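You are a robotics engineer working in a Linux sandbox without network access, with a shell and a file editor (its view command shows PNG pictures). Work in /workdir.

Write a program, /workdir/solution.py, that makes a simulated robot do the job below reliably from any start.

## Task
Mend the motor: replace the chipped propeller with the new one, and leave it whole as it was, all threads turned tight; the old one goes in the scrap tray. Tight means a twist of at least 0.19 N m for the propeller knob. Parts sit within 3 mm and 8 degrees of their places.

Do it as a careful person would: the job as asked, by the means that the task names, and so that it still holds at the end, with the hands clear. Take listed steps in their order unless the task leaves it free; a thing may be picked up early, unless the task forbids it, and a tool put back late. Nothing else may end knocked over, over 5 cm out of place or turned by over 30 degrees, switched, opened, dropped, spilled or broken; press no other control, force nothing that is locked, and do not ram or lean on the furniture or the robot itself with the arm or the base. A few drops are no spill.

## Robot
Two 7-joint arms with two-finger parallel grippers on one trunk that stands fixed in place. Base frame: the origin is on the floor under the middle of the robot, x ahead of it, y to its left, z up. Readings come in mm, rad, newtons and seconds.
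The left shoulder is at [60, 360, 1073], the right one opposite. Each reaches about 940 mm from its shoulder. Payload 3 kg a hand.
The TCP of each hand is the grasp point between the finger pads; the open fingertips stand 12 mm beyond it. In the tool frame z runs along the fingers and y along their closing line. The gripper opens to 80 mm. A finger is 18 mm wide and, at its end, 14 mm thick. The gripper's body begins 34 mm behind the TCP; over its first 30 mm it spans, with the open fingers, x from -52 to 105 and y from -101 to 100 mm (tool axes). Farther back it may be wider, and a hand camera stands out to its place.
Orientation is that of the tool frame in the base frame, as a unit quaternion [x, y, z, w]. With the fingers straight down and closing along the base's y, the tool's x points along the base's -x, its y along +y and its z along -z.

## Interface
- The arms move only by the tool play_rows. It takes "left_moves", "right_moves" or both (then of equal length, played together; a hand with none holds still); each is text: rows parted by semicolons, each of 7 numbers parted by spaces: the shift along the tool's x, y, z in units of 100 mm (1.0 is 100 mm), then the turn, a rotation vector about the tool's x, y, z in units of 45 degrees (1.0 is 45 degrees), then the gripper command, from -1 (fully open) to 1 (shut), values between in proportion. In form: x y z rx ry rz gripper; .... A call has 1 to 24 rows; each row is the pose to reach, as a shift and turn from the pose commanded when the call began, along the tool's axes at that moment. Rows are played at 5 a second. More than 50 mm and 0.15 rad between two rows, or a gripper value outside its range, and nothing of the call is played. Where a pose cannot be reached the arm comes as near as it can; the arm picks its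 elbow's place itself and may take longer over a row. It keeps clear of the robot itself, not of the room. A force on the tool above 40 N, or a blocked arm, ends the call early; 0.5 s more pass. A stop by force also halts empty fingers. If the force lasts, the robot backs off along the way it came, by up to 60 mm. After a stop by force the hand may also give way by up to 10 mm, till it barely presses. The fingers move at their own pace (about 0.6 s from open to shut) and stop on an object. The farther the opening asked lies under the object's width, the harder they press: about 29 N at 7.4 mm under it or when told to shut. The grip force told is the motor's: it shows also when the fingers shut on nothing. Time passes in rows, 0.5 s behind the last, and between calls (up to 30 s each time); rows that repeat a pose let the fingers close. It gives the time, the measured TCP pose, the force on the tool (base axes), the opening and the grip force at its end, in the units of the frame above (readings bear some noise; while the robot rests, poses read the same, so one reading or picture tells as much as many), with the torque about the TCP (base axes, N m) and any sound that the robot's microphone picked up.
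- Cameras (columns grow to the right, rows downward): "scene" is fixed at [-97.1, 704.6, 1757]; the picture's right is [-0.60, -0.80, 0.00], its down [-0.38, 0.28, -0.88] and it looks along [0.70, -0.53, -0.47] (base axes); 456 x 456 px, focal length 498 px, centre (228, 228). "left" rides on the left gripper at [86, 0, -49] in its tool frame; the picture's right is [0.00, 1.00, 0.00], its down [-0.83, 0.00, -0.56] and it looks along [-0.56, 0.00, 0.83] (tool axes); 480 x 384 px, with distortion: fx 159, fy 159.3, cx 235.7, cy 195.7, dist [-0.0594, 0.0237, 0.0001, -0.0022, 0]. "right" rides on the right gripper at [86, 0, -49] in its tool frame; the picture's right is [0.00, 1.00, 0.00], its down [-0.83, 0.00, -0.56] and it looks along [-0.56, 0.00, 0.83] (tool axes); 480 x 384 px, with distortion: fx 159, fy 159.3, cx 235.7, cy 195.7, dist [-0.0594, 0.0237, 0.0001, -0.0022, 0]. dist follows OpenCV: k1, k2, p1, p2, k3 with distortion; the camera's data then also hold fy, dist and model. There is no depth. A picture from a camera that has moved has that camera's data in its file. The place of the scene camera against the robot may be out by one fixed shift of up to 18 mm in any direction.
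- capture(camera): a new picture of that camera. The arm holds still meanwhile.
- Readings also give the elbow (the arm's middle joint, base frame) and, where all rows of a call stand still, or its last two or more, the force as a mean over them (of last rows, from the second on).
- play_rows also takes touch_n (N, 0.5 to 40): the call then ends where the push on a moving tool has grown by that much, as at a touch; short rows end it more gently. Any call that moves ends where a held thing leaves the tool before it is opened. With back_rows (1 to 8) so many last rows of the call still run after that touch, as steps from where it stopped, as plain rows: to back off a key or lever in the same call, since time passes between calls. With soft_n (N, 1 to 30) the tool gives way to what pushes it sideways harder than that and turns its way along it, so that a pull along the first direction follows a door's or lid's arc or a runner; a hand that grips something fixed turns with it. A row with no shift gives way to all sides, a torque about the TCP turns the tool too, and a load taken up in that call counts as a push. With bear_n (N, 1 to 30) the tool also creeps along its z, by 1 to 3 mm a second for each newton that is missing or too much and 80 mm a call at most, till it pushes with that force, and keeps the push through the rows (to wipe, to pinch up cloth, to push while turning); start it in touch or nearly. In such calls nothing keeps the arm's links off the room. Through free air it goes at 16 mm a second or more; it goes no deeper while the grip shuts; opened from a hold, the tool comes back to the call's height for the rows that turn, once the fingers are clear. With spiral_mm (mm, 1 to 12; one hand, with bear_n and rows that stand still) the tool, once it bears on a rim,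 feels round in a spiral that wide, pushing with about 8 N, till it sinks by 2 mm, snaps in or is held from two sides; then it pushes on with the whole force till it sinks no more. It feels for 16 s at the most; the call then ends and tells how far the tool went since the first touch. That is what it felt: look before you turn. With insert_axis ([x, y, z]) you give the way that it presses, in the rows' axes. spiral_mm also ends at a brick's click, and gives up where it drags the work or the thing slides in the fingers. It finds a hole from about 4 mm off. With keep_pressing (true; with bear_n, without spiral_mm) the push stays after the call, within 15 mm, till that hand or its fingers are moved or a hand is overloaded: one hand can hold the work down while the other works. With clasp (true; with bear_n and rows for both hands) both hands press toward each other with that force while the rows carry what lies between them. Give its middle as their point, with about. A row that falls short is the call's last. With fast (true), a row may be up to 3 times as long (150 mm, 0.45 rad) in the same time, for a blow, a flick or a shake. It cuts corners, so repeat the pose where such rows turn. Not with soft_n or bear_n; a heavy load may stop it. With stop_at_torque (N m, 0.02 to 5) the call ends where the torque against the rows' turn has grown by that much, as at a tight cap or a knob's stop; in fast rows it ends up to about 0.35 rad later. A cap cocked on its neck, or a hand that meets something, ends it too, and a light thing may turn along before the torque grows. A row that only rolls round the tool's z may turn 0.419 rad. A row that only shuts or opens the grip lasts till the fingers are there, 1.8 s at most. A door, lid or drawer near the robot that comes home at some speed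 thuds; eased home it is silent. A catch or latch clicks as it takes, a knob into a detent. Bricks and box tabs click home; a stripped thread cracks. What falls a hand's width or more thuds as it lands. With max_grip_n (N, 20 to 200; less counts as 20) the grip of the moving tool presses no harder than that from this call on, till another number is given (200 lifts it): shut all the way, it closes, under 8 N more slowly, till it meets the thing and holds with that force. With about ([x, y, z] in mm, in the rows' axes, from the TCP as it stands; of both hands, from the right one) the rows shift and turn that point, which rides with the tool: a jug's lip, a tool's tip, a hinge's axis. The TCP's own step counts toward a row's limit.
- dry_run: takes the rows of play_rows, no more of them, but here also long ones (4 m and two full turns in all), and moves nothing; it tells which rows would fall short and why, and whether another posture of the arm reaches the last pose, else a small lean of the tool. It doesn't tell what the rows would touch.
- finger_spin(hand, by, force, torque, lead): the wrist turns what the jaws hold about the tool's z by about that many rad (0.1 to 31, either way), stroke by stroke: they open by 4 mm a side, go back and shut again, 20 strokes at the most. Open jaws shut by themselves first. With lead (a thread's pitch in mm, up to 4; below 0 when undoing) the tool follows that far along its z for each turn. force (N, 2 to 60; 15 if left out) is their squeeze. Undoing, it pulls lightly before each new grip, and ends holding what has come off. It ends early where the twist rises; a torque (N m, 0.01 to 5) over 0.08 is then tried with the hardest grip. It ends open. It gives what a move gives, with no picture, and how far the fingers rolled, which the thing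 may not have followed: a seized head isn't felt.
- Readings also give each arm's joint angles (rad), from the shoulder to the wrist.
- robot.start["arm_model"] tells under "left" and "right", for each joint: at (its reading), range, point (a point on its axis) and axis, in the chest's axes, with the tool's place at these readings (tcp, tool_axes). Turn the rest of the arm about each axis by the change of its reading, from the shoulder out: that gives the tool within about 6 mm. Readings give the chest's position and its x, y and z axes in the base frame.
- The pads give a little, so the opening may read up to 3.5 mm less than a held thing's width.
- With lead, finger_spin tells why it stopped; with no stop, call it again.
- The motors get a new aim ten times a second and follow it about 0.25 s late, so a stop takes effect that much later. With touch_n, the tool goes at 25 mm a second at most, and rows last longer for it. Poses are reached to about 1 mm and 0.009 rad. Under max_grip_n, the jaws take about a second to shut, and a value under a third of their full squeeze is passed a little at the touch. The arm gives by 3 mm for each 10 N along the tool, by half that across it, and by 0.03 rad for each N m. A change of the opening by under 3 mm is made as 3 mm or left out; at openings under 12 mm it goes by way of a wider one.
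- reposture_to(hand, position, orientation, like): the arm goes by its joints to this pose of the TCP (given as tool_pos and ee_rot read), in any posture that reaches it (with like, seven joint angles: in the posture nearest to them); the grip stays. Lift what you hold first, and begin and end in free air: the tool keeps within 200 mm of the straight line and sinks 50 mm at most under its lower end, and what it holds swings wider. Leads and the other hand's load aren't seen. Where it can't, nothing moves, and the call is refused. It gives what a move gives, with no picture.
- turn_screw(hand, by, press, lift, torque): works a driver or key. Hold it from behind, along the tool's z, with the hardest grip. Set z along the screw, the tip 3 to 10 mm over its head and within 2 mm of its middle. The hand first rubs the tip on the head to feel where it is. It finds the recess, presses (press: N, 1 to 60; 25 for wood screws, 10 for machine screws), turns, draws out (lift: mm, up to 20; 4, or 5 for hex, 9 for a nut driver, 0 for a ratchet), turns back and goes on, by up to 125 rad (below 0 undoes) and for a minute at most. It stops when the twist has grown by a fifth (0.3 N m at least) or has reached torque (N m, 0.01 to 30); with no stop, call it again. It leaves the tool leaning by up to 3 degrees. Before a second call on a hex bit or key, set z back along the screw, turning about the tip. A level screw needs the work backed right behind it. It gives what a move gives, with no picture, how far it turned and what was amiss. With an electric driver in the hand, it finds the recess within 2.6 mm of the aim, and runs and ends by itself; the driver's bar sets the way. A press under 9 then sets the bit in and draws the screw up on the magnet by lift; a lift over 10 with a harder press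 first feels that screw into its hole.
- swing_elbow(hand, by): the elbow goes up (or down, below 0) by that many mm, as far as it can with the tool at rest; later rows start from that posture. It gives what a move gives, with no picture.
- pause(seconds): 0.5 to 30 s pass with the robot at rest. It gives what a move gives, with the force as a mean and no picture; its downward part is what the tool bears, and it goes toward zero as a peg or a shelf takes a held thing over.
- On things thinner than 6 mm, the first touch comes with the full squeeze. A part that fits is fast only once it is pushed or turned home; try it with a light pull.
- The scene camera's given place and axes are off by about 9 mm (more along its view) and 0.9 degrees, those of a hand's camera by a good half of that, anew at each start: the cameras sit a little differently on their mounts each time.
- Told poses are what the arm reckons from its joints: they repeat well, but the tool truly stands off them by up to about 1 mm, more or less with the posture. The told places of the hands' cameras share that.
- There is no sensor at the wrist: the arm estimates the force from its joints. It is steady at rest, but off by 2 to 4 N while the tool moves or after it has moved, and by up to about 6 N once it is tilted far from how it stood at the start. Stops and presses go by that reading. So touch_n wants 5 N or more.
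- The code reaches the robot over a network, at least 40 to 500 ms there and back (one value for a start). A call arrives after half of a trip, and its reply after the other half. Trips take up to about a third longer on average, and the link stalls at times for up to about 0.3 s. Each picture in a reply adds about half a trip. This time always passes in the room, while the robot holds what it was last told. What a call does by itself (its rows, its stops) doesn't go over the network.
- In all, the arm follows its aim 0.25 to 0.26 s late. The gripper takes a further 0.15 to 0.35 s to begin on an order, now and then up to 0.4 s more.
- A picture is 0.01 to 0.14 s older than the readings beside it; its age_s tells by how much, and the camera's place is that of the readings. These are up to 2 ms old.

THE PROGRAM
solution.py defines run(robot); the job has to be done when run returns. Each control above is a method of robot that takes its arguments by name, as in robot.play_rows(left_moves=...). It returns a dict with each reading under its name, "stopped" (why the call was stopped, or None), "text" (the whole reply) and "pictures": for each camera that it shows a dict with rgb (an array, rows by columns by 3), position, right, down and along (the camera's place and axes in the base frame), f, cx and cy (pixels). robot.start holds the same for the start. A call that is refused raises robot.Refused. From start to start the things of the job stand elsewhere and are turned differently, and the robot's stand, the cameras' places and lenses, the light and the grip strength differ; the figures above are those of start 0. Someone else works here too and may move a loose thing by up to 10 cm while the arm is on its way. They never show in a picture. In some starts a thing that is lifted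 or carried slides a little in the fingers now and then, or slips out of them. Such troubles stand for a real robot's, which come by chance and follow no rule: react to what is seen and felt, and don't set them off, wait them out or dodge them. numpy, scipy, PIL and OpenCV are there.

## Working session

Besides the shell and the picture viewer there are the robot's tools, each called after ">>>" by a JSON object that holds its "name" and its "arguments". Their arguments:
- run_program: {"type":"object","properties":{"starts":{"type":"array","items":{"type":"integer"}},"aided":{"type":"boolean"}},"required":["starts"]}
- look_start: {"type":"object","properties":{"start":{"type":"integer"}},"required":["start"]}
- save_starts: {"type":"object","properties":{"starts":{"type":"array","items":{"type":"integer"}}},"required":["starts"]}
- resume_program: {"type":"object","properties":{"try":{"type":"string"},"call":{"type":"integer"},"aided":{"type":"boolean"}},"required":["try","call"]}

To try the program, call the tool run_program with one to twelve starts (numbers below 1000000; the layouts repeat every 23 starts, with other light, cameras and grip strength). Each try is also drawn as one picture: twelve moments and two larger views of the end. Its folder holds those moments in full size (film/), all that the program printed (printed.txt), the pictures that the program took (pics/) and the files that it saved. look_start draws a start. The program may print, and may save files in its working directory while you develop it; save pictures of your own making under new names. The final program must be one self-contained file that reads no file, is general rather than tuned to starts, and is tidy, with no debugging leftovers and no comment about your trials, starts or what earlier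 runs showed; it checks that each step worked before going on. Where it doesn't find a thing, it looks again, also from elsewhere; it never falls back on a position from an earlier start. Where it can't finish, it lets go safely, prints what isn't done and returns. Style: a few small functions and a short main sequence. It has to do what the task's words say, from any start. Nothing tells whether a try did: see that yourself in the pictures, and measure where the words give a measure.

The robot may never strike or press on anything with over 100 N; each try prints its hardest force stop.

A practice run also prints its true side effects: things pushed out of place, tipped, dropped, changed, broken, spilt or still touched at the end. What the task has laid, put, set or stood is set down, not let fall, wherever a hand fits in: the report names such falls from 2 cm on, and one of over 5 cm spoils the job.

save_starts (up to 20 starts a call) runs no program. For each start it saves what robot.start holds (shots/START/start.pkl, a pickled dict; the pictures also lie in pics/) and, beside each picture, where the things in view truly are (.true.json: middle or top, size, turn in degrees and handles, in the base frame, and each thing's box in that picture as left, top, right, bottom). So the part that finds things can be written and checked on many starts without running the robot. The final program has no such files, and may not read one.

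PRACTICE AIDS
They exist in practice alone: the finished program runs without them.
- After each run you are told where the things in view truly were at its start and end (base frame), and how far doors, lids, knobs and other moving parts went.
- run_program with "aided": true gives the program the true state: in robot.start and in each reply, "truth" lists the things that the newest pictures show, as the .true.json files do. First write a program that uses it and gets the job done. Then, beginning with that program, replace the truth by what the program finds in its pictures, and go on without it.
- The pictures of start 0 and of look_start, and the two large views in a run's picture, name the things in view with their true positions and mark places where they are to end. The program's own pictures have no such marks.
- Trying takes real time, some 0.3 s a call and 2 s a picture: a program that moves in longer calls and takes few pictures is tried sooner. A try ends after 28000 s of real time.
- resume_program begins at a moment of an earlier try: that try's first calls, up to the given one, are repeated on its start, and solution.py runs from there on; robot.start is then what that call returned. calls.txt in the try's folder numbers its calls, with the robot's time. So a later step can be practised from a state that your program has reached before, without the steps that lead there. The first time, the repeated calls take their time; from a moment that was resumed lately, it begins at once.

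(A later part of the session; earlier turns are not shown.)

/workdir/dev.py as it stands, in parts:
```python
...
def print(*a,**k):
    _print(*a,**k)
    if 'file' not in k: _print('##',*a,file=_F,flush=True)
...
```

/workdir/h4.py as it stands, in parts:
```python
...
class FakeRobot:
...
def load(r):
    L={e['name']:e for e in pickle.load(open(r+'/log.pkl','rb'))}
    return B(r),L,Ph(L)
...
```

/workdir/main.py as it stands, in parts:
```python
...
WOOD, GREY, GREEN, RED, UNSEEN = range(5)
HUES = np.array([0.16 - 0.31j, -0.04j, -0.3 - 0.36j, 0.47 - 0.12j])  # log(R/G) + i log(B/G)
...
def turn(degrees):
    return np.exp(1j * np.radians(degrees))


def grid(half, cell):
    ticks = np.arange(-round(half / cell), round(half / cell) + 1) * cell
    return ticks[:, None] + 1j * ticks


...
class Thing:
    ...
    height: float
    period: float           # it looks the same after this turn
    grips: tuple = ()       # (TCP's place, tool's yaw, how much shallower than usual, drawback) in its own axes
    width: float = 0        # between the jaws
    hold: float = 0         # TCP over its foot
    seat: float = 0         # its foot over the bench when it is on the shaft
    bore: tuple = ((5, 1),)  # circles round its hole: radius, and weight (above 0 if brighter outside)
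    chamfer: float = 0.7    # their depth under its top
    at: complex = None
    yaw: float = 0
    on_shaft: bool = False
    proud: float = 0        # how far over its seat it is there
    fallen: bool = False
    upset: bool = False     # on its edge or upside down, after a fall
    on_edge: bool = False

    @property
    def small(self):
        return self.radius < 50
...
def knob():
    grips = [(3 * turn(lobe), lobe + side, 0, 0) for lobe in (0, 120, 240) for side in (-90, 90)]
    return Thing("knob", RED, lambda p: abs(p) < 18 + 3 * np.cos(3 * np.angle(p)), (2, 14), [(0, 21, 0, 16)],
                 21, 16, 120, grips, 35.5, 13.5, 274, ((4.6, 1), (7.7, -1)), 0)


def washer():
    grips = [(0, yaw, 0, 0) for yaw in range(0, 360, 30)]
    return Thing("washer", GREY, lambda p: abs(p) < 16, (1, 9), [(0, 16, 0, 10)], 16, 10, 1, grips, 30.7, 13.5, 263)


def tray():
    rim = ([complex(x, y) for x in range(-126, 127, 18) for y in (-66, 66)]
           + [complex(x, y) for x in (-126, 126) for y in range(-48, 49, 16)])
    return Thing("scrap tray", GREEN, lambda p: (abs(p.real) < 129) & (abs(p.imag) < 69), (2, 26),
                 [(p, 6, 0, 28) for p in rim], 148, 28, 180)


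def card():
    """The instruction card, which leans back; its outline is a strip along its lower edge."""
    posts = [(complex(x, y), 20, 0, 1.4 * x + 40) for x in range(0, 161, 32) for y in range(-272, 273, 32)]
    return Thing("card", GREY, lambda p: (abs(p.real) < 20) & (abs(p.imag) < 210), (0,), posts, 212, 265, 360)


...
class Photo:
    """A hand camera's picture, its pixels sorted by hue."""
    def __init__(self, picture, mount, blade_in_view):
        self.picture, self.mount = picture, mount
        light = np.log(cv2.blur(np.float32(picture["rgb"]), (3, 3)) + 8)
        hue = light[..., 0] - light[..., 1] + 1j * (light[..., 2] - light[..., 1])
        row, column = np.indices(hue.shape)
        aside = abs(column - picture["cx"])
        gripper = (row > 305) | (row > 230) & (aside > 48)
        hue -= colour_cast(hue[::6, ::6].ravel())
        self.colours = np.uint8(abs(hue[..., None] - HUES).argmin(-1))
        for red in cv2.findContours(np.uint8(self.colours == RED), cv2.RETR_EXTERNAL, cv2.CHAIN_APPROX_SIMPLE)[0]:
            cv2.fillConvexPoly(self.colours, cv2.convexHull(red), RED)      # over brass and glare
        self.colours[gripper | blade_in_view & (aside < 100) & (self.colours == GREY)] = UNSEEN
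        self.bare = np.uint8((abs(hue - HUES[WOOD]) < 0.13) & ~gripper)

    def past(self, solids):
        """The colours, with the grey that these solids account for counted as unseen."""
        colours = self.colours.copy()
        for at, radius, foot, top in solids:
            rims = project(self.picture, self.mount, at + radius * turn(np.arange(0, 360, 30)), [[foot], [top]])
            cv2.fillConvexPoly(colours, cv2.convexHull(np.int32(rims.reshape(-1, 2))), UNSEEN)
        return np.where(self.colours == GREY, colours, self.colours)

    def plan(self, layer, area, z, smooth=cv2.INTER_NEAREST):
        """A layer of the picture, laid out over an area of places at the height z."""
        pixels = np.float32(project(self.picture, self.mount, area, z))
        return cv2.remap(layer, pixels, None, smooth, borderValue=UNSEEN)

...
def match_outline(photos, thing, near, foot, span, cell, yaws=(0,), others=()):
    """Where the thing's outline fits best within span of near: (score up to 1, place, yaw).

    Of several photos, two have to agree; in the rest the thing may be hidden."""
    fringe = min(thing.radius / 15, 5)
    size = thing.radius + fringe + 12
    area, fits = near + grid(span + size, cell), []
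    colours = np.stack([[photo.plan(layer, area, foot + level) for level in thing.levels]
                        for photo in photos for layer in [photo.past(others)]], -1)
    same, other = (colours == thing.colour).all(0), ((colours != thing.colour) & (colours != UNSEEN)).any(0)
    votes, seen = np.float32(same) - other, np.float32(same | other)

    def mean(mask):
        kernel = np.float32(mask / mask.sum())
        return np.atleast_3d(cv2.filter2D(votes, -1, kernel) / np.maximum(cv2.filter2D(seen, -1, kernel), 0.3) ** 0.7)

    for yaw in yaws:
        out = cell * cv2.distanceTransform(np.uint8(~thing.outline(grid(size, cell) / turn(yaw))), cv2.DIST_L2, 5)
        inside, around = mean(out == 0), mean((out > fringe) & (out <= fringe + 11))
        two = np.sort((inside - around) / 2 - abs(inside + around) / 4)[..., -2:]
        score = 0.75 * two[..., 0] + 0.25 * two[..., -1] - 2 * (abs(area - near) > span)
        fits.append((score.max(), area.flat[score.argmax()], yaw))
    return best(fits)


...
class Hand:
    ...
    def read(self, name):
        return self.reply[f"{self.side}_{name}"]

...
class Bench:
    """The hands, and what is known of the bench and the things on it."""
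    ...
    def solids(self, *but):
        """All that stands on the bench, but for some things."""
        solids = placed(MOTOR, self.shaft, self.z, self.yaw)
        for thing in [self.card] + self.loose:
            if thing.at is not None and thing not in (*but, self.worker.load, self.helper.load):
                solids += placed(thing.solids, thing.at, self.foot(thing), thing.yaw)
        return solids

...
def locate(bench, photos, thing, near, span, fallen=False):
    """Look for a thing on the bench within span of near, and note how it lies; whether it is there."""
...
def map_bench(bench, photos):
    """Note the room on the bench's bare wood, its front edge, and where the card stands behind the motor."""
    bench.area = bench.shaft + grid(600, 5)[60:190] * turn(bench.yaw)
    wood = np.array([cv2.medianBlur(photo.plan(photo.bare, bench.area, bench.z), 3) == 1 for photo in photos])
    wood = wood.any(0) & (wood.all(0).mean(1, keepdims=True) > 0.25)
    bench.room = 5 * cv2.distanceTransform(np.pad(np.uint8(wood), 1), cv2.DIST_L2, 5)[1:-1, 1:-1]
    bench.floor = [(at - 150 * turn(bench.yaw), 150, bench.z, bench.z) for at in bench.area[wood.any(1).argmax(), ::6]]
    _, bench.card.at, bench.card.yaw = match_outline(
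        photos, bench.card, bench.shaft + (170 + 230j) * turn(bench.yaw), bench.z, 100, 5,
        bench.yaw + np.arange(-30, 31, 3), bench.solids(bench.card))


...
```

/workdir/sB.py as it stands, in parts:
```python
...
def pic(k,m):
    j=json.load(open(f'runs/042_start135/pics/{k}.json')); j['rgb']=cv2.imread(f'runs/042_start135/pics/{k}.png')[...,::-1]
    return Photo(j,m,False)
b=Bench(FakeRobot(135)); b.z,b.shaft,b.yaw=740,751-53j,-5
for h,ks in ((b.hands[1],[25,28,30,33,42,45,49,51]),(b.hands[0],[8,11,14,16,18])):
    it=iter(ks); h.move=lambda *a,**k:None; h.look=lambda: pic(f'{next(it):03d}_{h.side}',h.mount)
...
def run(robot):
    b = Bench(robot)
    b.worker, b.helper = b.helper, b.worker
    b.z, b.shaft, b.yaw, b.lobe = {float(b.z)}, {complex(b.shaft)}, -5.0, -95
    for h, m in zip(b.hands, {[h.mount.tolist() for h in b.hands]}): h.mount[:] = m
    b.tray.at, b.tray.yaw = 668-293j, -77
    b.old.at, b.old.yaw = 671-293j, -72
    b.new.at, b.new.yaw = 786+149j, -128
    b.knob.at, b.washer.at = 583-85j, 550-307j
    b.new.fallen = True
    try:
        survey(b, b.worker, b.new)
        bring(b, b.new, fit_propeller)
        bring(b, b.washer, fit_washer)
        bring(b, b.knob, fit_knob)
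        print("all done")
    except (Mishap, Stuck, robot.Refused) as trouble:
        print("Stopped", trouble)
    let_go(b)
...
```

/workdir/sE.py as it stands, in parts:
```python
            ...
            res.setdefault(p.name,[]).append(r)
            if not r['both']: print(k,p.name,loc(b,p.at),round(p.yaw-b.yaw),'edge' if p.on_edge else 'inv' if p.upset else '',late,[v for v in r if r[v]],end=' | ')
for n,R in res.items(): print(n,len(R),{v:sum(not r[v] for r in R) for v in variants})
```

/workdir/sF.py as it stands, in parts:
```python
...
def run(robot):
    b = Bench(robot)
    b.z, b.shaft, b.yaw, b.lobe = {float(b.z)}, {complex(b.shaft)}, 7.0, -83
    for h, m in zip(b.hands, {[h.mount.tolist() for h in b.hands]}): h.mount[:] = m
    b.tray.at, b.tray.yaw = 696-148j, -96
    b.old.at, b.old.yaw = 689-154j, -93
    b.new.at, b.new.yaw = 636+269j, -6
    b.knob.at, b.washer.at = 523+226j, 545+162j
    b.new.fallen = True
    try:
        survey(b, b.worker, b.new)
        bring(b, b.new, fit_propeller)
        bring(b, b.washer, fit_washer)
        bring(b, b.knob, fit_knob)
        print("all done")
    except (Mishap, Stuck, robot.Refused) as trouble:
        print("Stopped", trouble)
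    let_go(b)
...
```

>>> {"name": "run_program", "arguments": {"starts": [148,149,150,151,152,153,154,155,156,157,158,159], "aided": false}}

```text
start 148: the program ran to its end; ended at 634 s after 182 calls; force stops 0; side effects: none; picture: runs/046_start148/film.png
truly, at the start (base frame, mm): new propeller middle [775.0, 189.0, 760.0], turned 106.0 degrees; anode washer middle [738.0, -29.0, 1008.0], turned -88.0 degrees; propeller knob middle [739.0, -32.0, 1022.0], turned -88.0 degrees; chipped propeller middle [738.0, -29.0, 983.0], turned -88.0 degrees; scrap tray top [666.0, -279.0, 744.0], turned -113.0 degrees
truly, at the end (base frame, mm): new propeller middle [825.0, 283.0, 760.0], turned 112.0 degrees; anode washer middle [590.0, -94.0, 745.0], turned -147.0 degrees; propeller knob middle [589.0, -152.0, 748.0], turned -111.0 degrees; chipped propeller middle [667.0, -281.0, 764.0], turned -109.0 degrees; scrap tray top [666.0, -279.0, 744.0], turned -113.0 degrees
Done: find the things.
Done: take the knob off.
Done: take the washer off.
Done: scrap the chipped propeller.
Trying again: the new propeller slipped out of the fingers.
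Trying again: the right hand can't get at the new propeller.
Trying again: the right hand can't get at the new propeller.
Trying again: the right hand can't get at the new propeller.
Trying again: the left hand can't get at the new propeller.
Stopped: the new propeller is not to be found. Not done: fit the new propeller, put the washer back, screw the knob on tight.

start 149: the program ran to its end; ended at 968 s after 279 calls; force stops 0; side effects: none; picture: runs/046_start149/film.png
truly, at the start (base frame, mm): new propeller middle [711.0, 277.0, 760.0], turned -170.0 degrees; anode washer middle [715.0, 7.0, 1008.0], turned -94.0 degrees; propeller knob middle [715.0, 4.0, 1022.0], turned -94.0 degrees; chipped propeller middle [715.0, 7.0, 983.0], turned -94.0 degrees; scrap tray top [614.0, -206.0, 744.0], turned -96.0 degrees
truly, at the end (base frame, mm): new propeller middle [716.0, 6.0, 983.0], turned -94.0 degrees; anode washer middle [716.0, 7.0, 1008.0], turned -124.0 degrees; propeller knob middle [718.0, 8.0, 1022.0], turned 26.0 degrees; chipped propeller middle [616.0, -208.0, 764.0], turned -92.0 degrees; scrap tray top [614.0, -206.0, 744.0], turned -96.0 degrees
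Done: find the things.
Done: take the knob off.
Done: take the washer off.
Done: scrap the chipped propeller.
Trying again: the new propeller sits askew in the fingers.
Done: fit the new propeller.
Trying again: the washer has slid in the fingers.
Done: put the washer back.
Done: screw the knob on tight.

start 150: the program ran to its end; ended at 807 s after 234 calls; force stops 0; side effects: none; picture: runs/046_start150/film.png
truly, at the start (base frame, mm): new propeller middle [632.0, 438.0, 760.0], turned -126.0 degrees; anode washer middle [709.0, 100.0, 1008.0], turned -85.0 degrees; propeller knob middle [710.0, 97.0, 1022.0], turned -85.0 degrees; chipped propeller middle [709.0, 100.0, 983.0], turned -85.0 degrees; scrap tray top [714.0, -204.0, 744.0], turned -97.0 degrees
truly, at the end (base frame, mm): new propeller middle [709.0, 100.0, 983.0], turned 94.0 degrees; anode washer middle [710.0, 99.0, 1008.0], turned -113.0 degrees; propeller knob middle [712.0, 102.0, 1022.0], turned 33.0 degrees; chipped propeller middle [714.0, -208.0, 764.0], turned -93.0 degrees; scrap tray top [714.0, -204.0, 744.0], turned -97.0 degrees
Done: find the things.
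Done: take the knob off.
Done: take the washer off.
Done: scrap the chipped propeller.
Done: fit the new propeller.
Done: put the washer back.
Done: screw the knob on tight.

start 151: the program ran to its end; ended at 817 s after 236 calls; force stops 0; side effects: none; picture: runs/046_start151/film.png
truly, at the start (base frame, mm): new propeller middle [695.0, 454.0, 760.0], turned -25.0 degrees; anode washer middle [699.0, 127.0, 1008.0], turned -84.0 degrees; propeller knob middle [700.0, 124.0, 1022.0], turned -84.0 degrees; chipped propeller middle [699.0, 127.0, 983.0], turned -84.0 degrees; scrap tray top [610.0, -101.0, 744.0], turned -96.0 degrees
truly, at the end (base frame, mm): new propeller middle [699.0, 127.0, 983.0], turned -84.0 degrees; anode washer middle [700.0, 127.0, 1008.0], turned -84.0 degrees; propeller knob middle [697.0, 128.0, 1022.0], turned 155.0 degrees; chipped propeller middle [612.0, -102.0, 764.0], turned -92.0 degrees; scrap tray top [610.0, -101.0, 744.0], turned -96.0 degrees
Done: find the things.
Trying again: the knob slipped out of the fingers.
Trying again: the knob slipped out of the fingers.
Done: take the knob off.
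Done: take the washer off.
Done: scrap the chipped propeller.
Done: fit the new propeller.
Done: put the washer back.
Done: screw the knob on tight.

start 152: the program ran to its end; ended at 822 s after 209 calls; force stops 0; side effects: none; picture: runs/046_start152/film.png
truly, at the start (base frame, mm): new propeller middle [598.0, 13.0, 760.0], turned 86.0 degrees; anode washer middle [732.0, -83.0, 1008.0], turned -93.0 degrees; propeller knob middle [732.0, -86.0, 1022.0], turned -93.0 degrees; chipped propeller middle [732.0, -83.0, 983.0], turned -93.0 degrees; scrap tray top [637.0, -355.0, 744.0], turned -100.0 degrees
truly, at the end (base frame, mm): new propeller middle [733.0, -83.0, 983.0], turned 86.0 degrees; anode washer middle [733.0, -83.0, 1008.0], turned -154.0 degrees; propeller knob middle [732.0, -86.0, 1022.0], turned -93.0 degrees; chipped propeller middle [640.0, -355.0, 764.0], turned -95.0 degrees; scrap tray top [637.0, -355.0, 744.0], turned -100.0 degrees
Done: find the things.
Done: take the knob off.
Done: take the washer off.
Done: scrap the chipped propeller.
Done: fit the new propeller.
Done: put the washer back.
Done: screw the knob on tight.

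start 153: the program ran to its end; ended at 1176 s after 353 calls; force stops 0; side effects: none; picture: runs/046_start153/film.png
truly, at the start (base frame, mm): new propeller middle [712.0, 445.0, 760.0], turned 73.0 degrees; anode washer middle [781.0, 153.0, 1008.0], turned -85.0 degrees; propeller knob middle [782.0, 150.0, 1022.0], turned -85.0 degrees; chipped propeller middle [781.0, 153.0, 983.0], turned -85.0 degrees; scrap tray top [761.0, -142.0, 744.0], turned -56.0 degrees
truly, at the end (base frame, mm): new propeller middle [781.0, 153.0, 983.0], turned -86.0 degrees; anode washer middle [781.0, 153.0, 1008.0], turned 154.0 degrees; propeller knob middle [779.0, 154.0, 1022.0], turned 157.0 degrees; chipped propeller middle [764.0, -143.0, 764.0], turned -52.0 degrees; scrap tray top [761.0, -142.0, 744.0], turned -56.0 degrees
Done: find the things.
Done: take the knob off.
Done: take the washer off.
Done: scrap the chipped propeller.
Done: fit the new propeller.
Done: put the washer back.
Trying again: the knob slipped out of the fingers.
Trying again: the knob has slid in the fingers.
Trying again: the knob slipped out of the fingers.
Trying again: the knob slipped out of the fingers.
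Trying again: the knob slipped out of the fingers.
Done: screw the knob on tight.

start 154: the program ran to its end; ended at 751 s after 206 calls; force stops 0; side effects: none; picture: runs/046_start154/film.png
truly, at the start (base frame, mm): new propeller middle [626.0, 174.0, 760.0], turned -171.0 degrees; anode washer middle [682.0, -58.0, 1008.0], turned -85.0 degrees; propeller knob middle [683.0, -61.0, 1022.0], turned -85.0 degrees; chipped propeller middle [682.0, -58.0, 983.0], turned -85.0 degrees; scrap tray top [699.0, -302.0, 744.0], turned -116.0 degrees
truly, at the end (base frame, mm): new propeller middle [682.0, -58.0, 983.0], turned -85.0 degrees; anode washer middle [683.0, -58.0, 1008.0], turned -87.0 degrees; propeller knob middle [685.0, -57.0, 1022.0], turned 33.0 degrees; chipped propeller middle [683.0, -300.0, 764.0], turned -112.0 degrees; scrap tray top [699.0, -302.0, 744.0], turned -116.0 degrees
Done: find the things.
Done: take the knob off.
Done: take the washer off.
Done: scrap the chipped propeller.
Done: fit the new propeller.
Done: put the washer back.
Done: screw the knob on tight.

start 155: the program ran to its end; ended at 761 s after 221 calls; force stops 0; side effects: none; picture: runs/046_start155/film.png
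truly, at the start (base frame, mm): new propeller middle [574.0, 216.0, 760.0], turned -116.0 degrees; anode washer middle [700.0, 114.0, 1008.0], turned -87.0 degrees; propeller knob middle [700.0, 111.0, 1022.0], turned -87.0 degrees; chipped propeller middle [700.0, 114.0, 983.0], turned -87.0 degrees; scrap tray top [617.0, -192.0, 744.0], turned -105.0 degrees
truly, at the end (base frame, mm): new propeller middle [700.0, 114.0, 983.0], turned -87.0 degrees; anode washer middle [700.0, 113.0, 1008.0], turned -117.0 degrees; propeller knob middle [703.0, 115.0, 1022.0], turned 32.0 degrees; chipped propeller middle [620.0, -196.0, 764.0], turned -100.0 degrees; scrap tray top [617.0, -192.0, 744.0], turned -105.0 degrees
Done: find the things.
Done: take the knob off.
Done: take the washer off.
Done: scrap the chipped propeller.
Done: fit the new propeller.
Done: put the washer back.
Done: screw the knob on tight.

start 156: the program ran to its end; ended at 941 s after 302 calls; force stops 0; side effects: none; picture: runs/046_start156/film.png
truly, at the start (base frame, mm): new propeller middle [703.0, 209.0, 760.0], turned 6.0 degrees; anode washer middle [747.0, 37.0, 1008.0], turned -94.0 degrees; propeller knob middle [747.0, 34.0, 1022.0], turned -94.0 degrees; chipped propeller middle [747.0, 37.0, 983.0], turned -94.0 degrees; scrap tray top [619.0, -234.0, 744.0], turned -101.0 degrees
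truly, at the end (base frame, mm): new propeller middle [747.0, 37.0, 983.0], turned -94.0 degrees; anode washer middle [747.0, 37.0, 1008.0], turned -126.0 degrees; propeller knob middle [750.0, 38.0, 1022.0], turned 28.0 degrees; chipped propeller middle [620.0, -230.0, 764.0], turned -97.0 degrees; scrap tray top [619.0, -234.0, 744.0], turned -101.0 degrees
Done: find the things.
Done: take the knob off.
Done: take the washer off.
Done: scrap the chipped propeller.
Trying again: the new propeller has slid in the fingers.
Trying again: the new propeller slipped out of the fingers.
Done: fit the new propeller.
Done: put the washer back.
Trying again: the knob slipped out of the fingers.
Done: screw the knob on tight.

start 157: the program ran to its end; ended at 781 s after 226 calls; force stops 1, the hardest at 40 N; side effects: none; picture: runs/046_start157/film.png
truly, at the start (base frame, mm): new propeller middle [772.0, 29.0, 760.0], turned 115.0 degrees; anode washer middle [749.0, -175.0, 1008.0], turned -95.0 degrees; propeller knob middle [749.0, -178.0, 1022.0], turned -95.0 degrees; chipped propeller middle [749.0, -175.0, 983.0], turned -95.0 degrees; scrap tray top [721.0, -428.0, 744.0], turned -127.0 degrees
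truly, at the end (base frame, mm): new propeller middle [750.0, -175.0, 983.0], turned 85.0 degrees; anode washer middle [749.0, -175.0, 1008.0], turned -158.0 degrees; propeller knob middle [752.0, -174.0, 1022.0], turned 24.0 degrees; chipped propeller middle [710.0, -427.0, 764.0], turned -122.0 degrees; scrap tray top [721.0, -428.0, 744.0], turned -127.0 degrees
Done: find the things.
Done: take the knob off.
Done: take the washer off.
Done: scrap the chipped propeller.
Done: fit the new propeller.
Done: put the washer back.
Done: screw the knob on tight.

start 158: the program ran to its end; ended at 800 s after 227 calls; force stops 0; side effects: none; picture: runs/046_start158/film.png
truly, at the start (base frame, mm): new propeller middle [786.0, 149.0, 760.0], turned -128.0 degrees; anode washer middle [751.0, -53.0, 1008.0], turned -95.0 degrees; propeller knob middle [751.0, -56.0, 1022.0], turned -95.0 degrees; chipped propeller middle [751.0, -53.0, 983.0], turned -95.0 degrees; scrap tray top [668.0, -293.0, 744.0], turned -77.0 degrees
truly, at the end (base frame, mm): new propeller middle [751.0, -53.0, 983.0], turned -95.0 degrees; anode washer middle [751.0, -53.0, 1008.0], turned -128.0 degrees; propeller knob middle [754.0, -52.0, 1022.0], turned 21.0 degrees; chipped propeller middle [670.0, -295.0, 764.0], turned -72.0 degrees; scrap tray top [668.0, -293.0, 744.0], turned -77.0 degrees
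Done: find the things.
Done: take the knob off.
Done: take the washer off.
Done: scrap the chipped propeller.
Done: fit the new propeller.
Done: put the washer back.
Done: screw the knob on tight.

start 159: the program ran to its end; ended at 849 s after 225 calls; force stops 0; side effects: none; picture: runs/046_start159/film.png
truly, at the start (base frame, mm): new propeller middle [726.0, 137.0, 760.0], turned 24.0 degrees; anode washer middle [713.0, -52.0, 1008.0], turned -93.0 degrees; propeller knob middle [713.0, -55.0, 1022.0], turned -93.0 degrees; chipped propeller middle [713.0, -52.0, 983.0], turned -93.0 degrees; scrap tray top [579.0, -276.0, 744.0], turned -90.0 degrees
truly, at the end (base frame, mm): new propeller middle [714.0, -53.0, 983.0], turned -94.0 degrees; anode washer middle [713.0, -52.0, 1008.0], turned -97.0 degrees; propeller knob middle [713.0, -55.0, 1022.0], turned -95.0 degrees; chipped propeller middle [580.0, -277.0, 764.0], turned -86.0 degrees; scrap tray top [579.0, -276.0, 744.0], turned -90.0 degrees
Done: find the things.
Done: take the knob off.
Done: take the washer off.
Done: scrap the chipped propeller.
Done: fit the new propeller.
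Done: put the washer back.
Done: screw the knob on tight.
```

```bash
cd /workdir && python3 - <<'E'
import cv2,numpy as np,json,glob,os
fs=sorted(glob.glob('runs/046_start148/pics/*.png'))
print(' '.join(os.path.basename(f)[:5]+':'+str(round(json.load(open(f[:-3]+'json'))['position'][2])) for f in fs[18:]))
k=[i for i,f in enumerate(fs) if i>24 and json.load(open(f[:-3]+'json'))['position'][2]>1150][0]
cv2.imwrite('v/f148.png',np.hstack([cv2.imread(f)[:310] for f in (fs[k],fs[-4],fs[-3])]))
print(fs[k],fs[-4],fs[-3])
E
```

```text
055_r:1168 057_r:1168 109_r:887 117_r:1169 119_r:1169 125_l:861 130_l:821 137_l:1168 139_l:1169 141_l:1169 143_l:1169 146_l:1168 148_l:1168 150_l:1128 152_l:1128 156_r:1170 158_r:1171 160_r:1170 162_r:1168 165_r:1171 167_r:1131 169_r:1170 171_r:1172 173_r:1171 175_r:1169 178_r:1171 180_r:1130 182_r:1170 184_r:1171 186_r:1170 188_r:1168 191_r:1170 193_r:1130 196_l:1168 198_l:1168 200_l:1168 203_l:1168 205_l:1168 207_l:1168 209_l:1168
runs/046_start148/pics/137_left.png runs/046_start148/pics/203_left.png runs/046_start148/pics/205_left.png
```

View /workdir/v/f148.png

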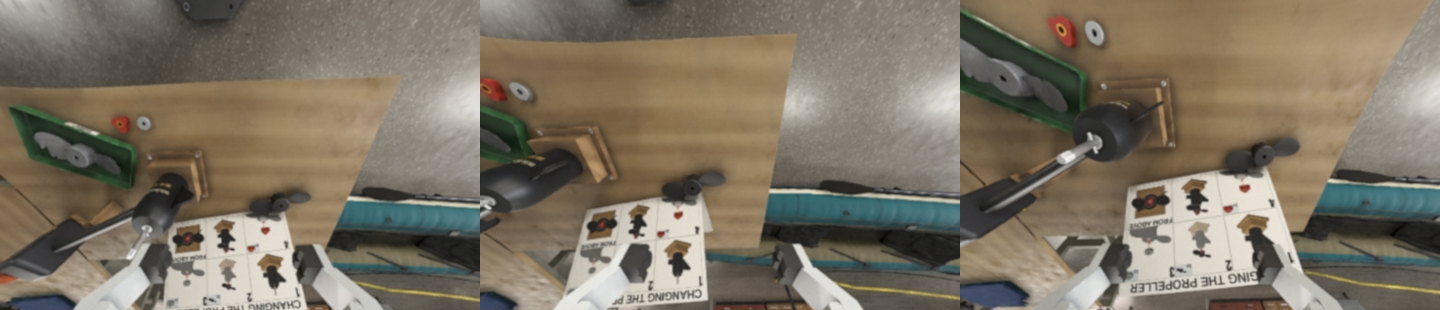

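```bash
cd /workdir && cat > sG.py <<'E'
from h4 import *
import json
def pic(k):
    f=glob.glob(f'runs/046_start148/pics/{k:03d}_*.png')[0]
    j=json.load(open(f[:-3]+'json')); j['rgb']=cv2.imread(f)[...,::-1]
    return Photo(j,np.zeros(6),False)
sets=[([117,119],None),([137,139,141,143,146,148],150),([156,158,160,162,165],167),([196,198,200,203,205,207,209],None)]
f=lambda: ' '.join(f'{s[0]:.2f}({s[1].real:.0f},{s[1].imag:.0f})y{s[2]:.0f}' for s in S[1::2])
for ks,kd in sets:
    b=Bench(FakeRobot(148)); b.z,b.shaft,b.yaw=740,738-29j,2
    b.tray.at,b.tray.yaw=666-279j,-113; b.old.at,b.old.yaw=667-281j,-109; b.knob.at=589-152j; b.washer.at=590-94j
    ph=[pic(k) for k in ks]; map_bench(b,ph[:2])
    print(ks[0],'card',np.round(b.card.at),b.card.yaw,'prop in card axes',np.round((825+283j-b.card.at)/turn(b.card.yaw)))
    for n in range(2,len(ph)+1):
        del S[:]; r=locate(b,ph[:n],b.new,b.shaft,600,True); print('   ',n,r,f())
        if r: break
    if kd and r:
        del S[:]; r=locate(b,[pic(kd)],b.new,b.new.at,102,True); print('    down',r,f(),np.round(pic(kd).picture['position']))
E
python3 sG.py
```

```text
117 card (910+137j) 11 prop in card axes (-55+160j)
    2 True 0.55(776,192)y-75 0.64(754,245)y-95
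137 card (870+187j) 17 prop in card axes (-15+105j)
    2 False 0.29(798,540)y-91 0.35(793,507)y45
    3 False 0.29(798,540)y-91 0.45(983,-98)y10
    4 False 0.29(798,540)y-91 0.50(976,-102)y-15
    5 False 0.40(1058,-132)y-8 0.50(976,-102)y-15
    6 False 0.41(1017,-95)y-1 0.51(979,-100)y-5
156 card (860+247j) 20 prop in card axes (-20+46j)
    2 False 0.27(1057,-70)y16 0.39(928,-72)y-60
    3 False 0.27(1057,-70)y16 0.39(928,-72)y-60
    4 False 0.44(1005,-78)y12 0.46(941,-89)y-53
    5 True 0.50(1006,-75)y8 0.47(944,-90)y-4
    down True 0.50(998,-75)y9 0.61(991,-63)y82 [ 712. -153. 1131.]
196 card (870+187j) 17 prop in card axes (-15+105j)
    2 False 0.29(798,538)y-89 0.37(794,509)y53
    3 False 0.29(798,538)y-89 0.43(996,-97)y11
    4 False 0.29(798,538)y-89 0.52(973,-102)y-18
    5 False 0.40(1058,-132)y-8 0.52(973,-102)y-18
    6 False 0.43(1010,-95)y-1 0.51(975,-102)y-15
    7 False 0.43(1010,-95)y-1 0.51(975,-102)y-15
```

```bash
cd /workdir && python3 - <<'E'
s=open('main.py').read()
def rep(a,b):
    global s
    assert s.count(a)==1,a
    s=s.replace(a,b)
rep('''        self.bare = np.uint8((abs(hue - HUES[WOOD]) < 0.13) & ~gripper)
''','''        self.bare = np.uint8((abs(hue - HUES[WOOD]) < 0.13) & ~gripper)
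        self.dark = light[..., 1] < cv2.mean(light, self.bare)[1]
''')
rep('''    def past(self, solids):
        """The colours, with the grey that these solids account for counted as unseen."""
        colours = self.colours.copy()
''','''    def past(self, solids, white):
        """The colours; grey counts as unseen where the solids account for it, or it is too dark for a white thing."""
        colours = self.colours.copy()
        colours[self.dark & white] = UNSEEN
''')
rep("photo.past(others)","photo.past(others, thing.white)")
rep('''    at: complex = None
    yaw: float = 0
    on_shaft''','''    white: bool = False
    at: complex = None
    yaw: float = 0
    on_shaft''')
rep('''(0,), posts, 212, 265, 360)''','''(0,), posts, 212, 265, 360,
                 white=True)''')
open('main.py','w').write(s)
E
python3 sG.py
cat > sH.py <<'E'
from h4 import *
from multiprocessing import Pool
cv2.setNumThreads(1)
def one(r):
    b,L,P=load(r); ks=[k for k,e in L.items() if 'lookouts' in e['who']]; out=[]
    for w in (False,True):
        o=[]
        for g in (ks[:2],ks[2:4]):
            b.tray.at=b.new.at=b.card.at=None; b.card.white=w; del S[:]
            map_bench(b,[P[k] for k in g]); o.append((b.card.at,b.card.yaw,S[0][0]))
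        out.append(o)
    return r,b.shaft,b.yaw,out
if __name__=='__main__':
    R=sorted(glob.glob('runs/022_*')+glob.glob('runs/03[2-4]_*'))
    with Pool(2) as p: O=p.map(one,R)
    by={}
    for r,sh,y,out in O:
        for w in (0,1):
            for at,yaw,sc in out[w]:
                d=[-((sh+p*turn(y)-at)/turn(yaw)).real for p in (100j,350j)]
                by.setdefault(int(r.split('start')[1])%23,[[],[]])[w].append(d+[sc])
    for k,v in sorted(by.items()):
        print(k,*[f'{np.median(a,0)[:2].round()} ±{np.ptp(a,axis=0)[:2].max():.0f} s{min(x[2] for x in a):.2f}' for a in v],sep=' | ')
E
OMP_NUM_THREADS=1 timeout 500 python3 sH.py
```

```text
117 card (910+137j) 11 prop in card axes (-55+160j)
    2 True 0.55(776,192)y-75 0.64(754,245)y-95
137 card (940+282j) -13 prop in card axes (-112-25j)
    2 False 0.47(827,282)y-72 0.54(798,326)y-83
    3 True 0.53(823,277)y-76 0.55(800,326)y-89
    down True 0.60(826,284)y-70 0.69(803,331)y-87 [ 677.   53. 1128.]
156 card (910+112j) 14 prop in card axes (-41+187j)
    2 False 0.43(826,284)y-69 0.60(798,336)y-83
    3 False 0.43(826,284)y-69 0.60(798,336)y-83
    4 False 0.43(826,284)y-69 0.60(798,336)y-83
    5 True 0.61(824,286)y-67 0.65(798,335)y-86
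    down False 0.19(882,276)y-113 0.19(797,275)y-112 [ 712. -153. 1131.]
196 card (895+127j) 14 prop in card axes (-30+168j)
    2 False 0.29(797,532)y-91 0.34(793,509)y53
    3 False 0.29(797,532)y-91 0.42(824,216)y-89
    4 True 0.54(821,282)y-70 0.57(798,331)y-89
0 | [200. 171.] ±12 s0.46 | [200. 171.] ±12 s0.44
1 | [143. 136.] ±15 s0.38 | [136. 136.] ±15 s0.38
2 | [149. 110.] ±1 s0.36 | [149. 110.] ±1 s0.36
3 | [161.  87.] ±10 s0.31 | [161.  87.] ±10 s0.31
4 | [226. 239.] ±5 s0.28 | [226. 239.] ±5 s0.28
5 | [230. 220.] ±24 s0.38 | [230. 220.] ±24 s0.38
6 | [165.  99.] ±10 s0.35 | [165.  99.] ±10 s0.35
7 | [227. 225.] ±12 s0.27 | [227. 225.] ±12 s0.27
8 | [168. 149.] ±13 s0.37 | [168. 149.] ±13 s0.36
9 | [165. 176.] ±14 s0.42 | [165. 176.] ±14 s0.41
10 | [178. 139.] ±2 s0.41 | [180. 141.] ±3 s0.40
11 | [143. 221.] ±4 s0.19 | [143. 221.] ±4 s0.19
12 | [123.  97.] ±3 s0.27 | [123.  97.] ±3 s0.27
13 | [222. 209.] ±17 s0.43 | [222. 209.] ±17 s0.43
14 | [132. 172.] ±3 s0.57 | [132. 172.] ±3 s0.57
15 | [168.  98.] ±8 s0.36 | [168.  98.] ±8 s0.37
16 | [156. 169.] ±5 s0.47 | [156. 169.] ±10 s0.47
17 | [122. 117.] ±16 s0.22 | [122. 117.] ±16 s0.22
18 | [164. 151.] ±6 s0.43 | [164. 151.] ±6 s0.43
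19 | [154. 180.] ±8 s0.51 | [154. 180.] ±8 s0.51
20 | [207. 168.] ±2 s0.49 | [207. 168.] ±2 s0.49
21 | [174. 213.] ±19 s0.21 | [180. 213.] ±18 s0.21
22 | [211. 222.] ±10 s0.44 | [211. 222.] ±10 s0.44
```

```bash
cd /workdir && cat > sI.py <<'E'
exec(open('sG.py').read().split("for ks,kd in sets")[0])
ims=[]
for ks in ([55,57],[117,119],[137,139],[156,158],[169,171],[196,198]):
    o=f'{ks[0]}'
    for w in (False,True):
        b=Bench(FakeRobot(148)); b.z,b.shaft,b.yaw=740,738-29j,2; b.card.white=w
        ph=[pic(k) for k in ks]; del S[:]; map_bench(b,ph); s=S[0]
        k=main.match_outline(ph,b.card,910+137j,b.z,0,5,[11],b.solids(b.card))
        o+=f' | best {s[0]:.2f} {np.round(s[1])} {s[2]} kept {k[0]:.2f}'
    print(o)
    if ks[0] in (117,137):
        for p in ph:
            a=p.plan(p.past(b.solids(b.card),True),850+200j+grid(330,2),740)
            ims.append(np.uint8([[60,130,190],[255,255,255],[0,200,0],[0,0,255],[60,60,60]])[a][60:290])
cv2.imwrite('v/c148.png',np.hstack(ims))
E
python3 sI.py
```

```text
55 | best 0.37 (905+147j) 11 kept 0.35 | best 0.43 (910+142j) 11 kept 0.42
117 | best 0.44 (910+137j) 11 kept 0.44 | best 0.44 (910+137j) 11 kept 0.44
137 | best 0.30 (870+187j) 17 kept 0.19 | best 0.24 (940+282j) -13 kept 0.16
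156 | best 0.30 (860+247j) 20 kept 0.19 | best 0.35 (910+112j) 14 kept 0.31
169 | best 0.28 (870+202j) 17 kept 0.20 | best 0.34 (910+112j) 14 kept 0.32
196 | best 0.35 (870+187j) 17 kept 0.16 | best 0.24 (895+127j) 14 kept 0.16
```

View /workdir/v/c148.png

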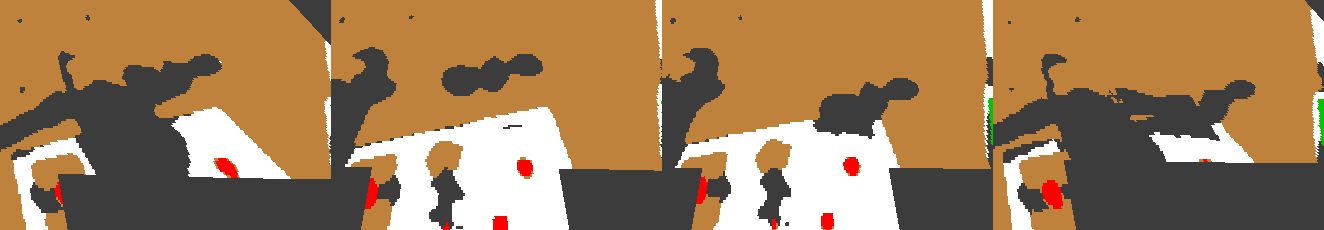

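```bash
cd /workdir && python3 - <<'E'
s=open('main.py').read()
def rep(a,b):
    global s
    assert s.count(a)==1,a
    s=s.replace(a,b)
rep('''    _, bench.card.at, bench.card.yaw = match_outline(
        photos, bench.card, bench.shaft + (170 + 230j) * turn(bench.yaw), bench.z, 100, 5,
        bench.yaw + np.arange(-30, 31, 3), bench.solids(bench.card))
''','''    near, yaws = bench.shaft + (170 + 230j) * turn(bench.yaw), bench.yaw + np.arange(-30, 31, 3)
    photo = min(photos, key=lambda photo: abs(complex(*photo.picture["position"][:2]) - near))
    _, bench.card.at, bench.card.yaw = match_outline([photo], bench.card, near, bench.z, 100, 5, yaws,
                                                     bench.solids(bench.card))
''')
open('main.py','w').write(s)
s=open('sH.py').read()
s=s.replace("for w in (False,True):","for w in (True,):").replace("for w in (0,1):","for w in (0,):").replace("[[],[]]","[[]]").replace("sep=' | ')","end=' | ')")
open('sH.py','w').write(s)
E
python3 sG.py; OMP_NUM_THREADS=1 timeout 450 python3 sH.py
```

```text
117 card (905+142j) 11 prop in card axes (-51+154j)
    2 True 0.55(776,192)y-75 0.64(754,245)y-95
137 card (900+127j) 14 prop in card axes (-35+170j)
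    2 False 0.29(798,537)y-92 0.42(798,324)y-83
    3 False 0.35(823,277)y-75 0.55(826,216)y-91
    4 True 0.62(822,281)y-70 0.61(797,331)y-89
    down True 0.65(827,281)y-70 0.70(803,328)y-78 [ 677.   53. 1128.]
156 card (880+187j) 20 prop in card axes (-19+109j)
    2 False 0.27(749,515)y14 0.39(797,522)y57
    3 False 0.27(749,515)y14 0.39(797,522)y57
    4 False 0.34(1016,-76)y17 0.44(979,-93)y-4
    5 False 0.45(1071,-63)y17 0.53(1020,-75)y0
196 card (900+127j) 14 prop in card axes (-35+170j)
    2 False 0.29(797,532)y-91 0.49(823,221)y-72
    3 False 0.34(822,276)y-75 0.49(824,216)y-89
    4 True 0.61(820,282)y-69 0.60(798,331)y-91
0 [202. 163.] ±4 s0.48 | 1 [146. 133.] ±15 s0.47 | 2 [152. 113.] ±3 s0.47 | 3 [163.  89.] ±14 s0.48 | 4 [228. 234.] ±8 s0.49 | 5 [231. 218.] ±16 s0.54 | 6 [165. 100.] ±3 s0.48 | 7 [231. 224.] ±12 s0.57 | 8 [171. 144.] ±4 s0.49 | 9 [169. 169.] ±13 s0.46 | 10 [178. 139.] ±4 s0.46 | 11 [157. 221.] ±11 s0.44 | 12 [132.  93.] ±6 s0.43 | 13 [218. 207.] ±12 s0.48 | 14 [132. 172.] ±3 s0.52 | 15 [171.  99.] ±9 s0.48 | 16 [158. 171.] ±10 s0.48 | 17 [124. 103.] ±11 s0.43 | 18 [162. 149.] ±6 s0.49 | 19 [154. 180.] ±7 s0.49 | 20 [207. 167.] ±3 s0.50 | 21 [182. 209.] ±14 s0.56 | 22 [214. 219.] ±16 s0.50 | 
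```

```bash
cd /workdir && python3 - <<'E'
s=open('main.py').read()
def rep(a,b):
    global s
    assert s.count(a)==1,a
    s=s.replace(a,b)
rep('''        """The colours; grey counts as unseen where the solids account for it, or it is too dark for a white thing."""
''','''        """The colours, with the grey that these solids account for counted as unseen."""
''')
rep("colours[self.dark & white] = UNSEEN","colours[self.dark & white] = WOOD       # dark grey is no part of a white thing")
open('main.py','w').write(s)
E
python3 sG.py; OMP_NUM_THREADS=1 timeout 450 python3 sH.py
```

```text
117 card (905+142j) 11 prop in card axes (-51+154j)
    2 True 0.55(776,192)y-75 0.64(754,245)y-95
137 card (915+117j) 5 prop in card axes (-75+173j)
    2 True 0.58(827,281)y-72 0.54(798,326)y-83
    down True 0.75(829,282)y-71 0.69(803,331)y-87 [ 677.   53. 1128.]
156 card (915+117j) 5 prop in card axes (-75+173j)
    2 True 0.65(826,287)y-70 0.62(798,337)y-89
    down False 0.28(882,275)y-113 0.47(847,202)y-1 [ 712. -153. 1131.]
196 card (915+117j) 5 prop in card axes (-75+173j)
    2 True 0.57(827,280)y-72 0.52(801,326)y-87
0 [202. 163.] ±4 s0.46 | 1 [146. 133.] ±15 s0.45 | 2 [152. 113.] ±3 s0.47 | 3 [163.  89.] ±14 s0.48 | 4 [228. 234.] ±8 s0.49 | 5 [231. 218.] ±16 s0.54 | 6 [165. 100.] ±5 s0.47 | 7 [231. 224.] ±12 s0.57 | 8 [170. 144.] ±4 s0.47 | 9 [169. 169.] ±4 s0.44 | 10 [179. 138.] ±10 s0.43 | 11 [157. 221.] ±11 s0.43 | 12 [133.  94.] ±6 s0.41 | 13 [218. 207.] ±12 s0.47 | 14 [132. 172.] ±5 s0.53 | 15 [171.  99.] ±9 s0.47 | 16 [158. 171.] ±10 s0.48 | 17 [124. 103.] ±11 s0.43 | 18 [162. 149.] ±6 s0.49 | 19 [154. 180.] ±8 s0.49 | 20 [207. 168.] ±6 s0.49 | 21 [182. 209.] ±14 s0.56 | 22 [214. 219.] ±16 s0.50 | 
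```

```bash
cd /workdir && cp main.py main_v13.py; python3 - <<'E'
import glob,os
s=open('sB.py').read()
fs=[os.path.basename(f)[:-4] for f in sorted(glob.glob('runs/046_start148/pics/*.png'))]
hs=[int(f[:3]) for f in fs[5:10]]; ws=[int(f[:3]) for f in fs[10:18]]
s=s.replace('042_start135','046_start148').replace('FakeRobot(135)','FakeRobot(148)').replace('751-53j,-5','738-29j,2')
s=s.replace("[25,28,30,33,42,45,49,51]",str(ws)).replace("[8,11,14,16,18]",str(hs)).replace("-5.0, -95","2.0, -88")
s=s.replace("668-293j, -77","666-279j, -113").replace("671-293j, -72","667-281j, -109").replace("786+149j, -128","775+189j, 106").replace("583-85j, 550-307j","589-152j, 590-94j")
open('sJ.py','w').write(s)
E
python3 sJ.py > x9.py && cat main.py x9.py dev.py > solution.py && python3 -m py_compile solution.py && grep capture runs/046_start148/calls.txt | sed -n '24,27p'
```

```text
116 436.3 s capture
118 443.3 s capture
120 449.7 s capture
122 456.9 s capture8 (738.4338296499873-28.76251208394476j) 739.9716450579222
5 (738.4338296499873-28.76251208394476j) 739.9716450579222
```

>>> {"name": "resume_program", "arguments": {"try": "046_start148", "call": 116, "aided": true}}

```text
start 148: the program ran to its end; ended at 452 s after 4 calls; force stops 1, the hardest at 40 N; side effects: none; picture: runs/047_start148/film.png
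truly, at the start (base frame, mm): new propeller middle [775.0, 189.0, 760.0], turned 106.0 degrees; anode washer middle [738.0, -29.0, 1008.0], turned -88.0 degrees; propeller knob middle [739.0, -32.0, 1022.0], turned -88.0 degrees; chipped propeller middle [738.0, -29.0, 983.0], turned -88.0 degrees; scrap tray top [666.0, -279.0, 744.0], turned -113.0 degrees
truly, at the end (base frame, mm): new propeller middle [825.0, 283.0, 760.0], turned 112.0 degrees; anode washer middle [590.0, -94.0, 745.0], turned -147.0 degrees; propeller knob middle [589.0, -152.0, 748.0], turned -111.0 degrees; chipped propeller middle [667.0, -281.0, 764.0], turned -109.0 degrees; scrap tray top [666.0, -279.0, 744.0], turned -113.0 degrees
Stopped the right hand was stopped in row 11 (right hand): the force on the tool passed its limit at 40 N (the readings are from after the stop); the commanded pose is now the measured one
```

```bash
cd /workdir && grep -e 'new propeller' runs/047_start148/trace.txt | head -7 | cut -c1-150; cp main.py solution.py && python3 -m py_compile solution.py; awk 'length>120' solution.py; grep -c -i -e truth -e 'open(' -e pickle solution.py
```

```text
0
```

```bash
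cd /workdir && cut -c1-100 runs/047_start148/trace.txt | head -5; python3 -c "import json;print(json.load(open('runs/046_start148/pics/137_left.json'))['position'])"; sed -i 's/survey(b, b.worker, b.new)/survey(b, b.helper, b.new)/' x9.py && cat main.py x9.py dev.py > solution.py
```

```text
1 lookouts/travel r t441 [563.0, -284.5, 1131.3] y1.4 F [-1.5, -0.2, -1.1] Tz -0.03 w 80.0 0.0  ['ri
## Stopped the right hand was stopped in row 11 (right hand): the force on the tool passed its limit
2 stand_back/park l t446 [387.1, 557.7, 1159.9] y1.4 F [0.3, 0.0, -0.2] Tz -0.13 w 79.9 0.1   
3 stand_back/park l t448 [389.1, 550.7, 1170.7] y0.0 F [1.6, 0.3, -1.0] Tz -0.1 w 79.9 0.1   
4 stand_back/park r t452 [388.4, -548.5, 1172.3] y-0.5 F [-0.6, -0.6, 0.3] Tz -0.09 w 80.0 0.1   
[517.9, 137.3, 1168.3]
```

>>> {"name": "resume_program", "arguments": {"try": "046_start148", "call": 116, "aided": true}}

```text
start 148: the program ran to its end; ended at 939 s after 191 calls; force stops 0; side effects: none; picture: runs/048_start148/film.png
truly, at the start (base frame, mm): new propeller middle [775.0, 189.0, 760.0], turned 106.0 degrees; anode washer middle [738.0, -29.0, 1008.0], turned -88.0 degrees; propeller knob middle [739.0, -32.0, 1022.0], turned -88.0 degrees; chipped propeller middle [738.0, -29.0, 983.0], turned -88.0 degrees; scrap tray top [666.0, -279.0, 744.0], turned -113.0 degrees
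truly, at the end (base frame, mm): new propeller middle [738.0, -29.0, 983.0], turned 92.0 degrees; anode washer middle [739.0, -29.0, 1008.0], turned 151.0 degrees; propeller knob middle [741.0, -28.0, 1022.0], turned 30.0 degrees; chipped propeller middle [667.0, -281.0, 764.0], turned -109.0 degrees; scrap tray top [666.0, -279.0, 744.0], turned -113.0 degrees
Trying again: the washer slipped out of the fingers.
Trying again: the washer isn't on its seat.
all done
```

```bash
cd /workdir && grep -e 'new propeller' runs/048_start148/trace.txt | head -7 | cut -c1-150; cp main.py solution.py && python3 -m py_compile solution.py
```

```text
  > locate new propeller True n2 s600 [0.61, 0.58] (829.9,287.7) y108.0 T[825.0, 283.0, 760.0] y112.0 t0
  > locate new propeller True n1 s102 [0.65, 0.65] (826.3,282.7) y111.0 T[825.0, 283.0, 760.0] y112.0 t0
  > hover new propeller (826.3,282.7) y-39 p0 gap 10
  > locate new propeller True n1 s0 [0.66] (825.8,289.7) y114.0 T[825.0, 283.0, 760.0] y112.0 t0
  > inspect new propeller True bore [0.54] (824.3,283.9) y111.0 T[825.0, 283.0, 760.0] y112.0 t0
  > hover new propeller (824.3,283.9) y-39 p0 gap 11
  > hover new propeller (571.2,40.5) y-58 p0 gap 27
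```

```bash
cd /workdir && cmp solution.py main_v13.py && echo "solution = v13"
```

```text
solution = v13
```

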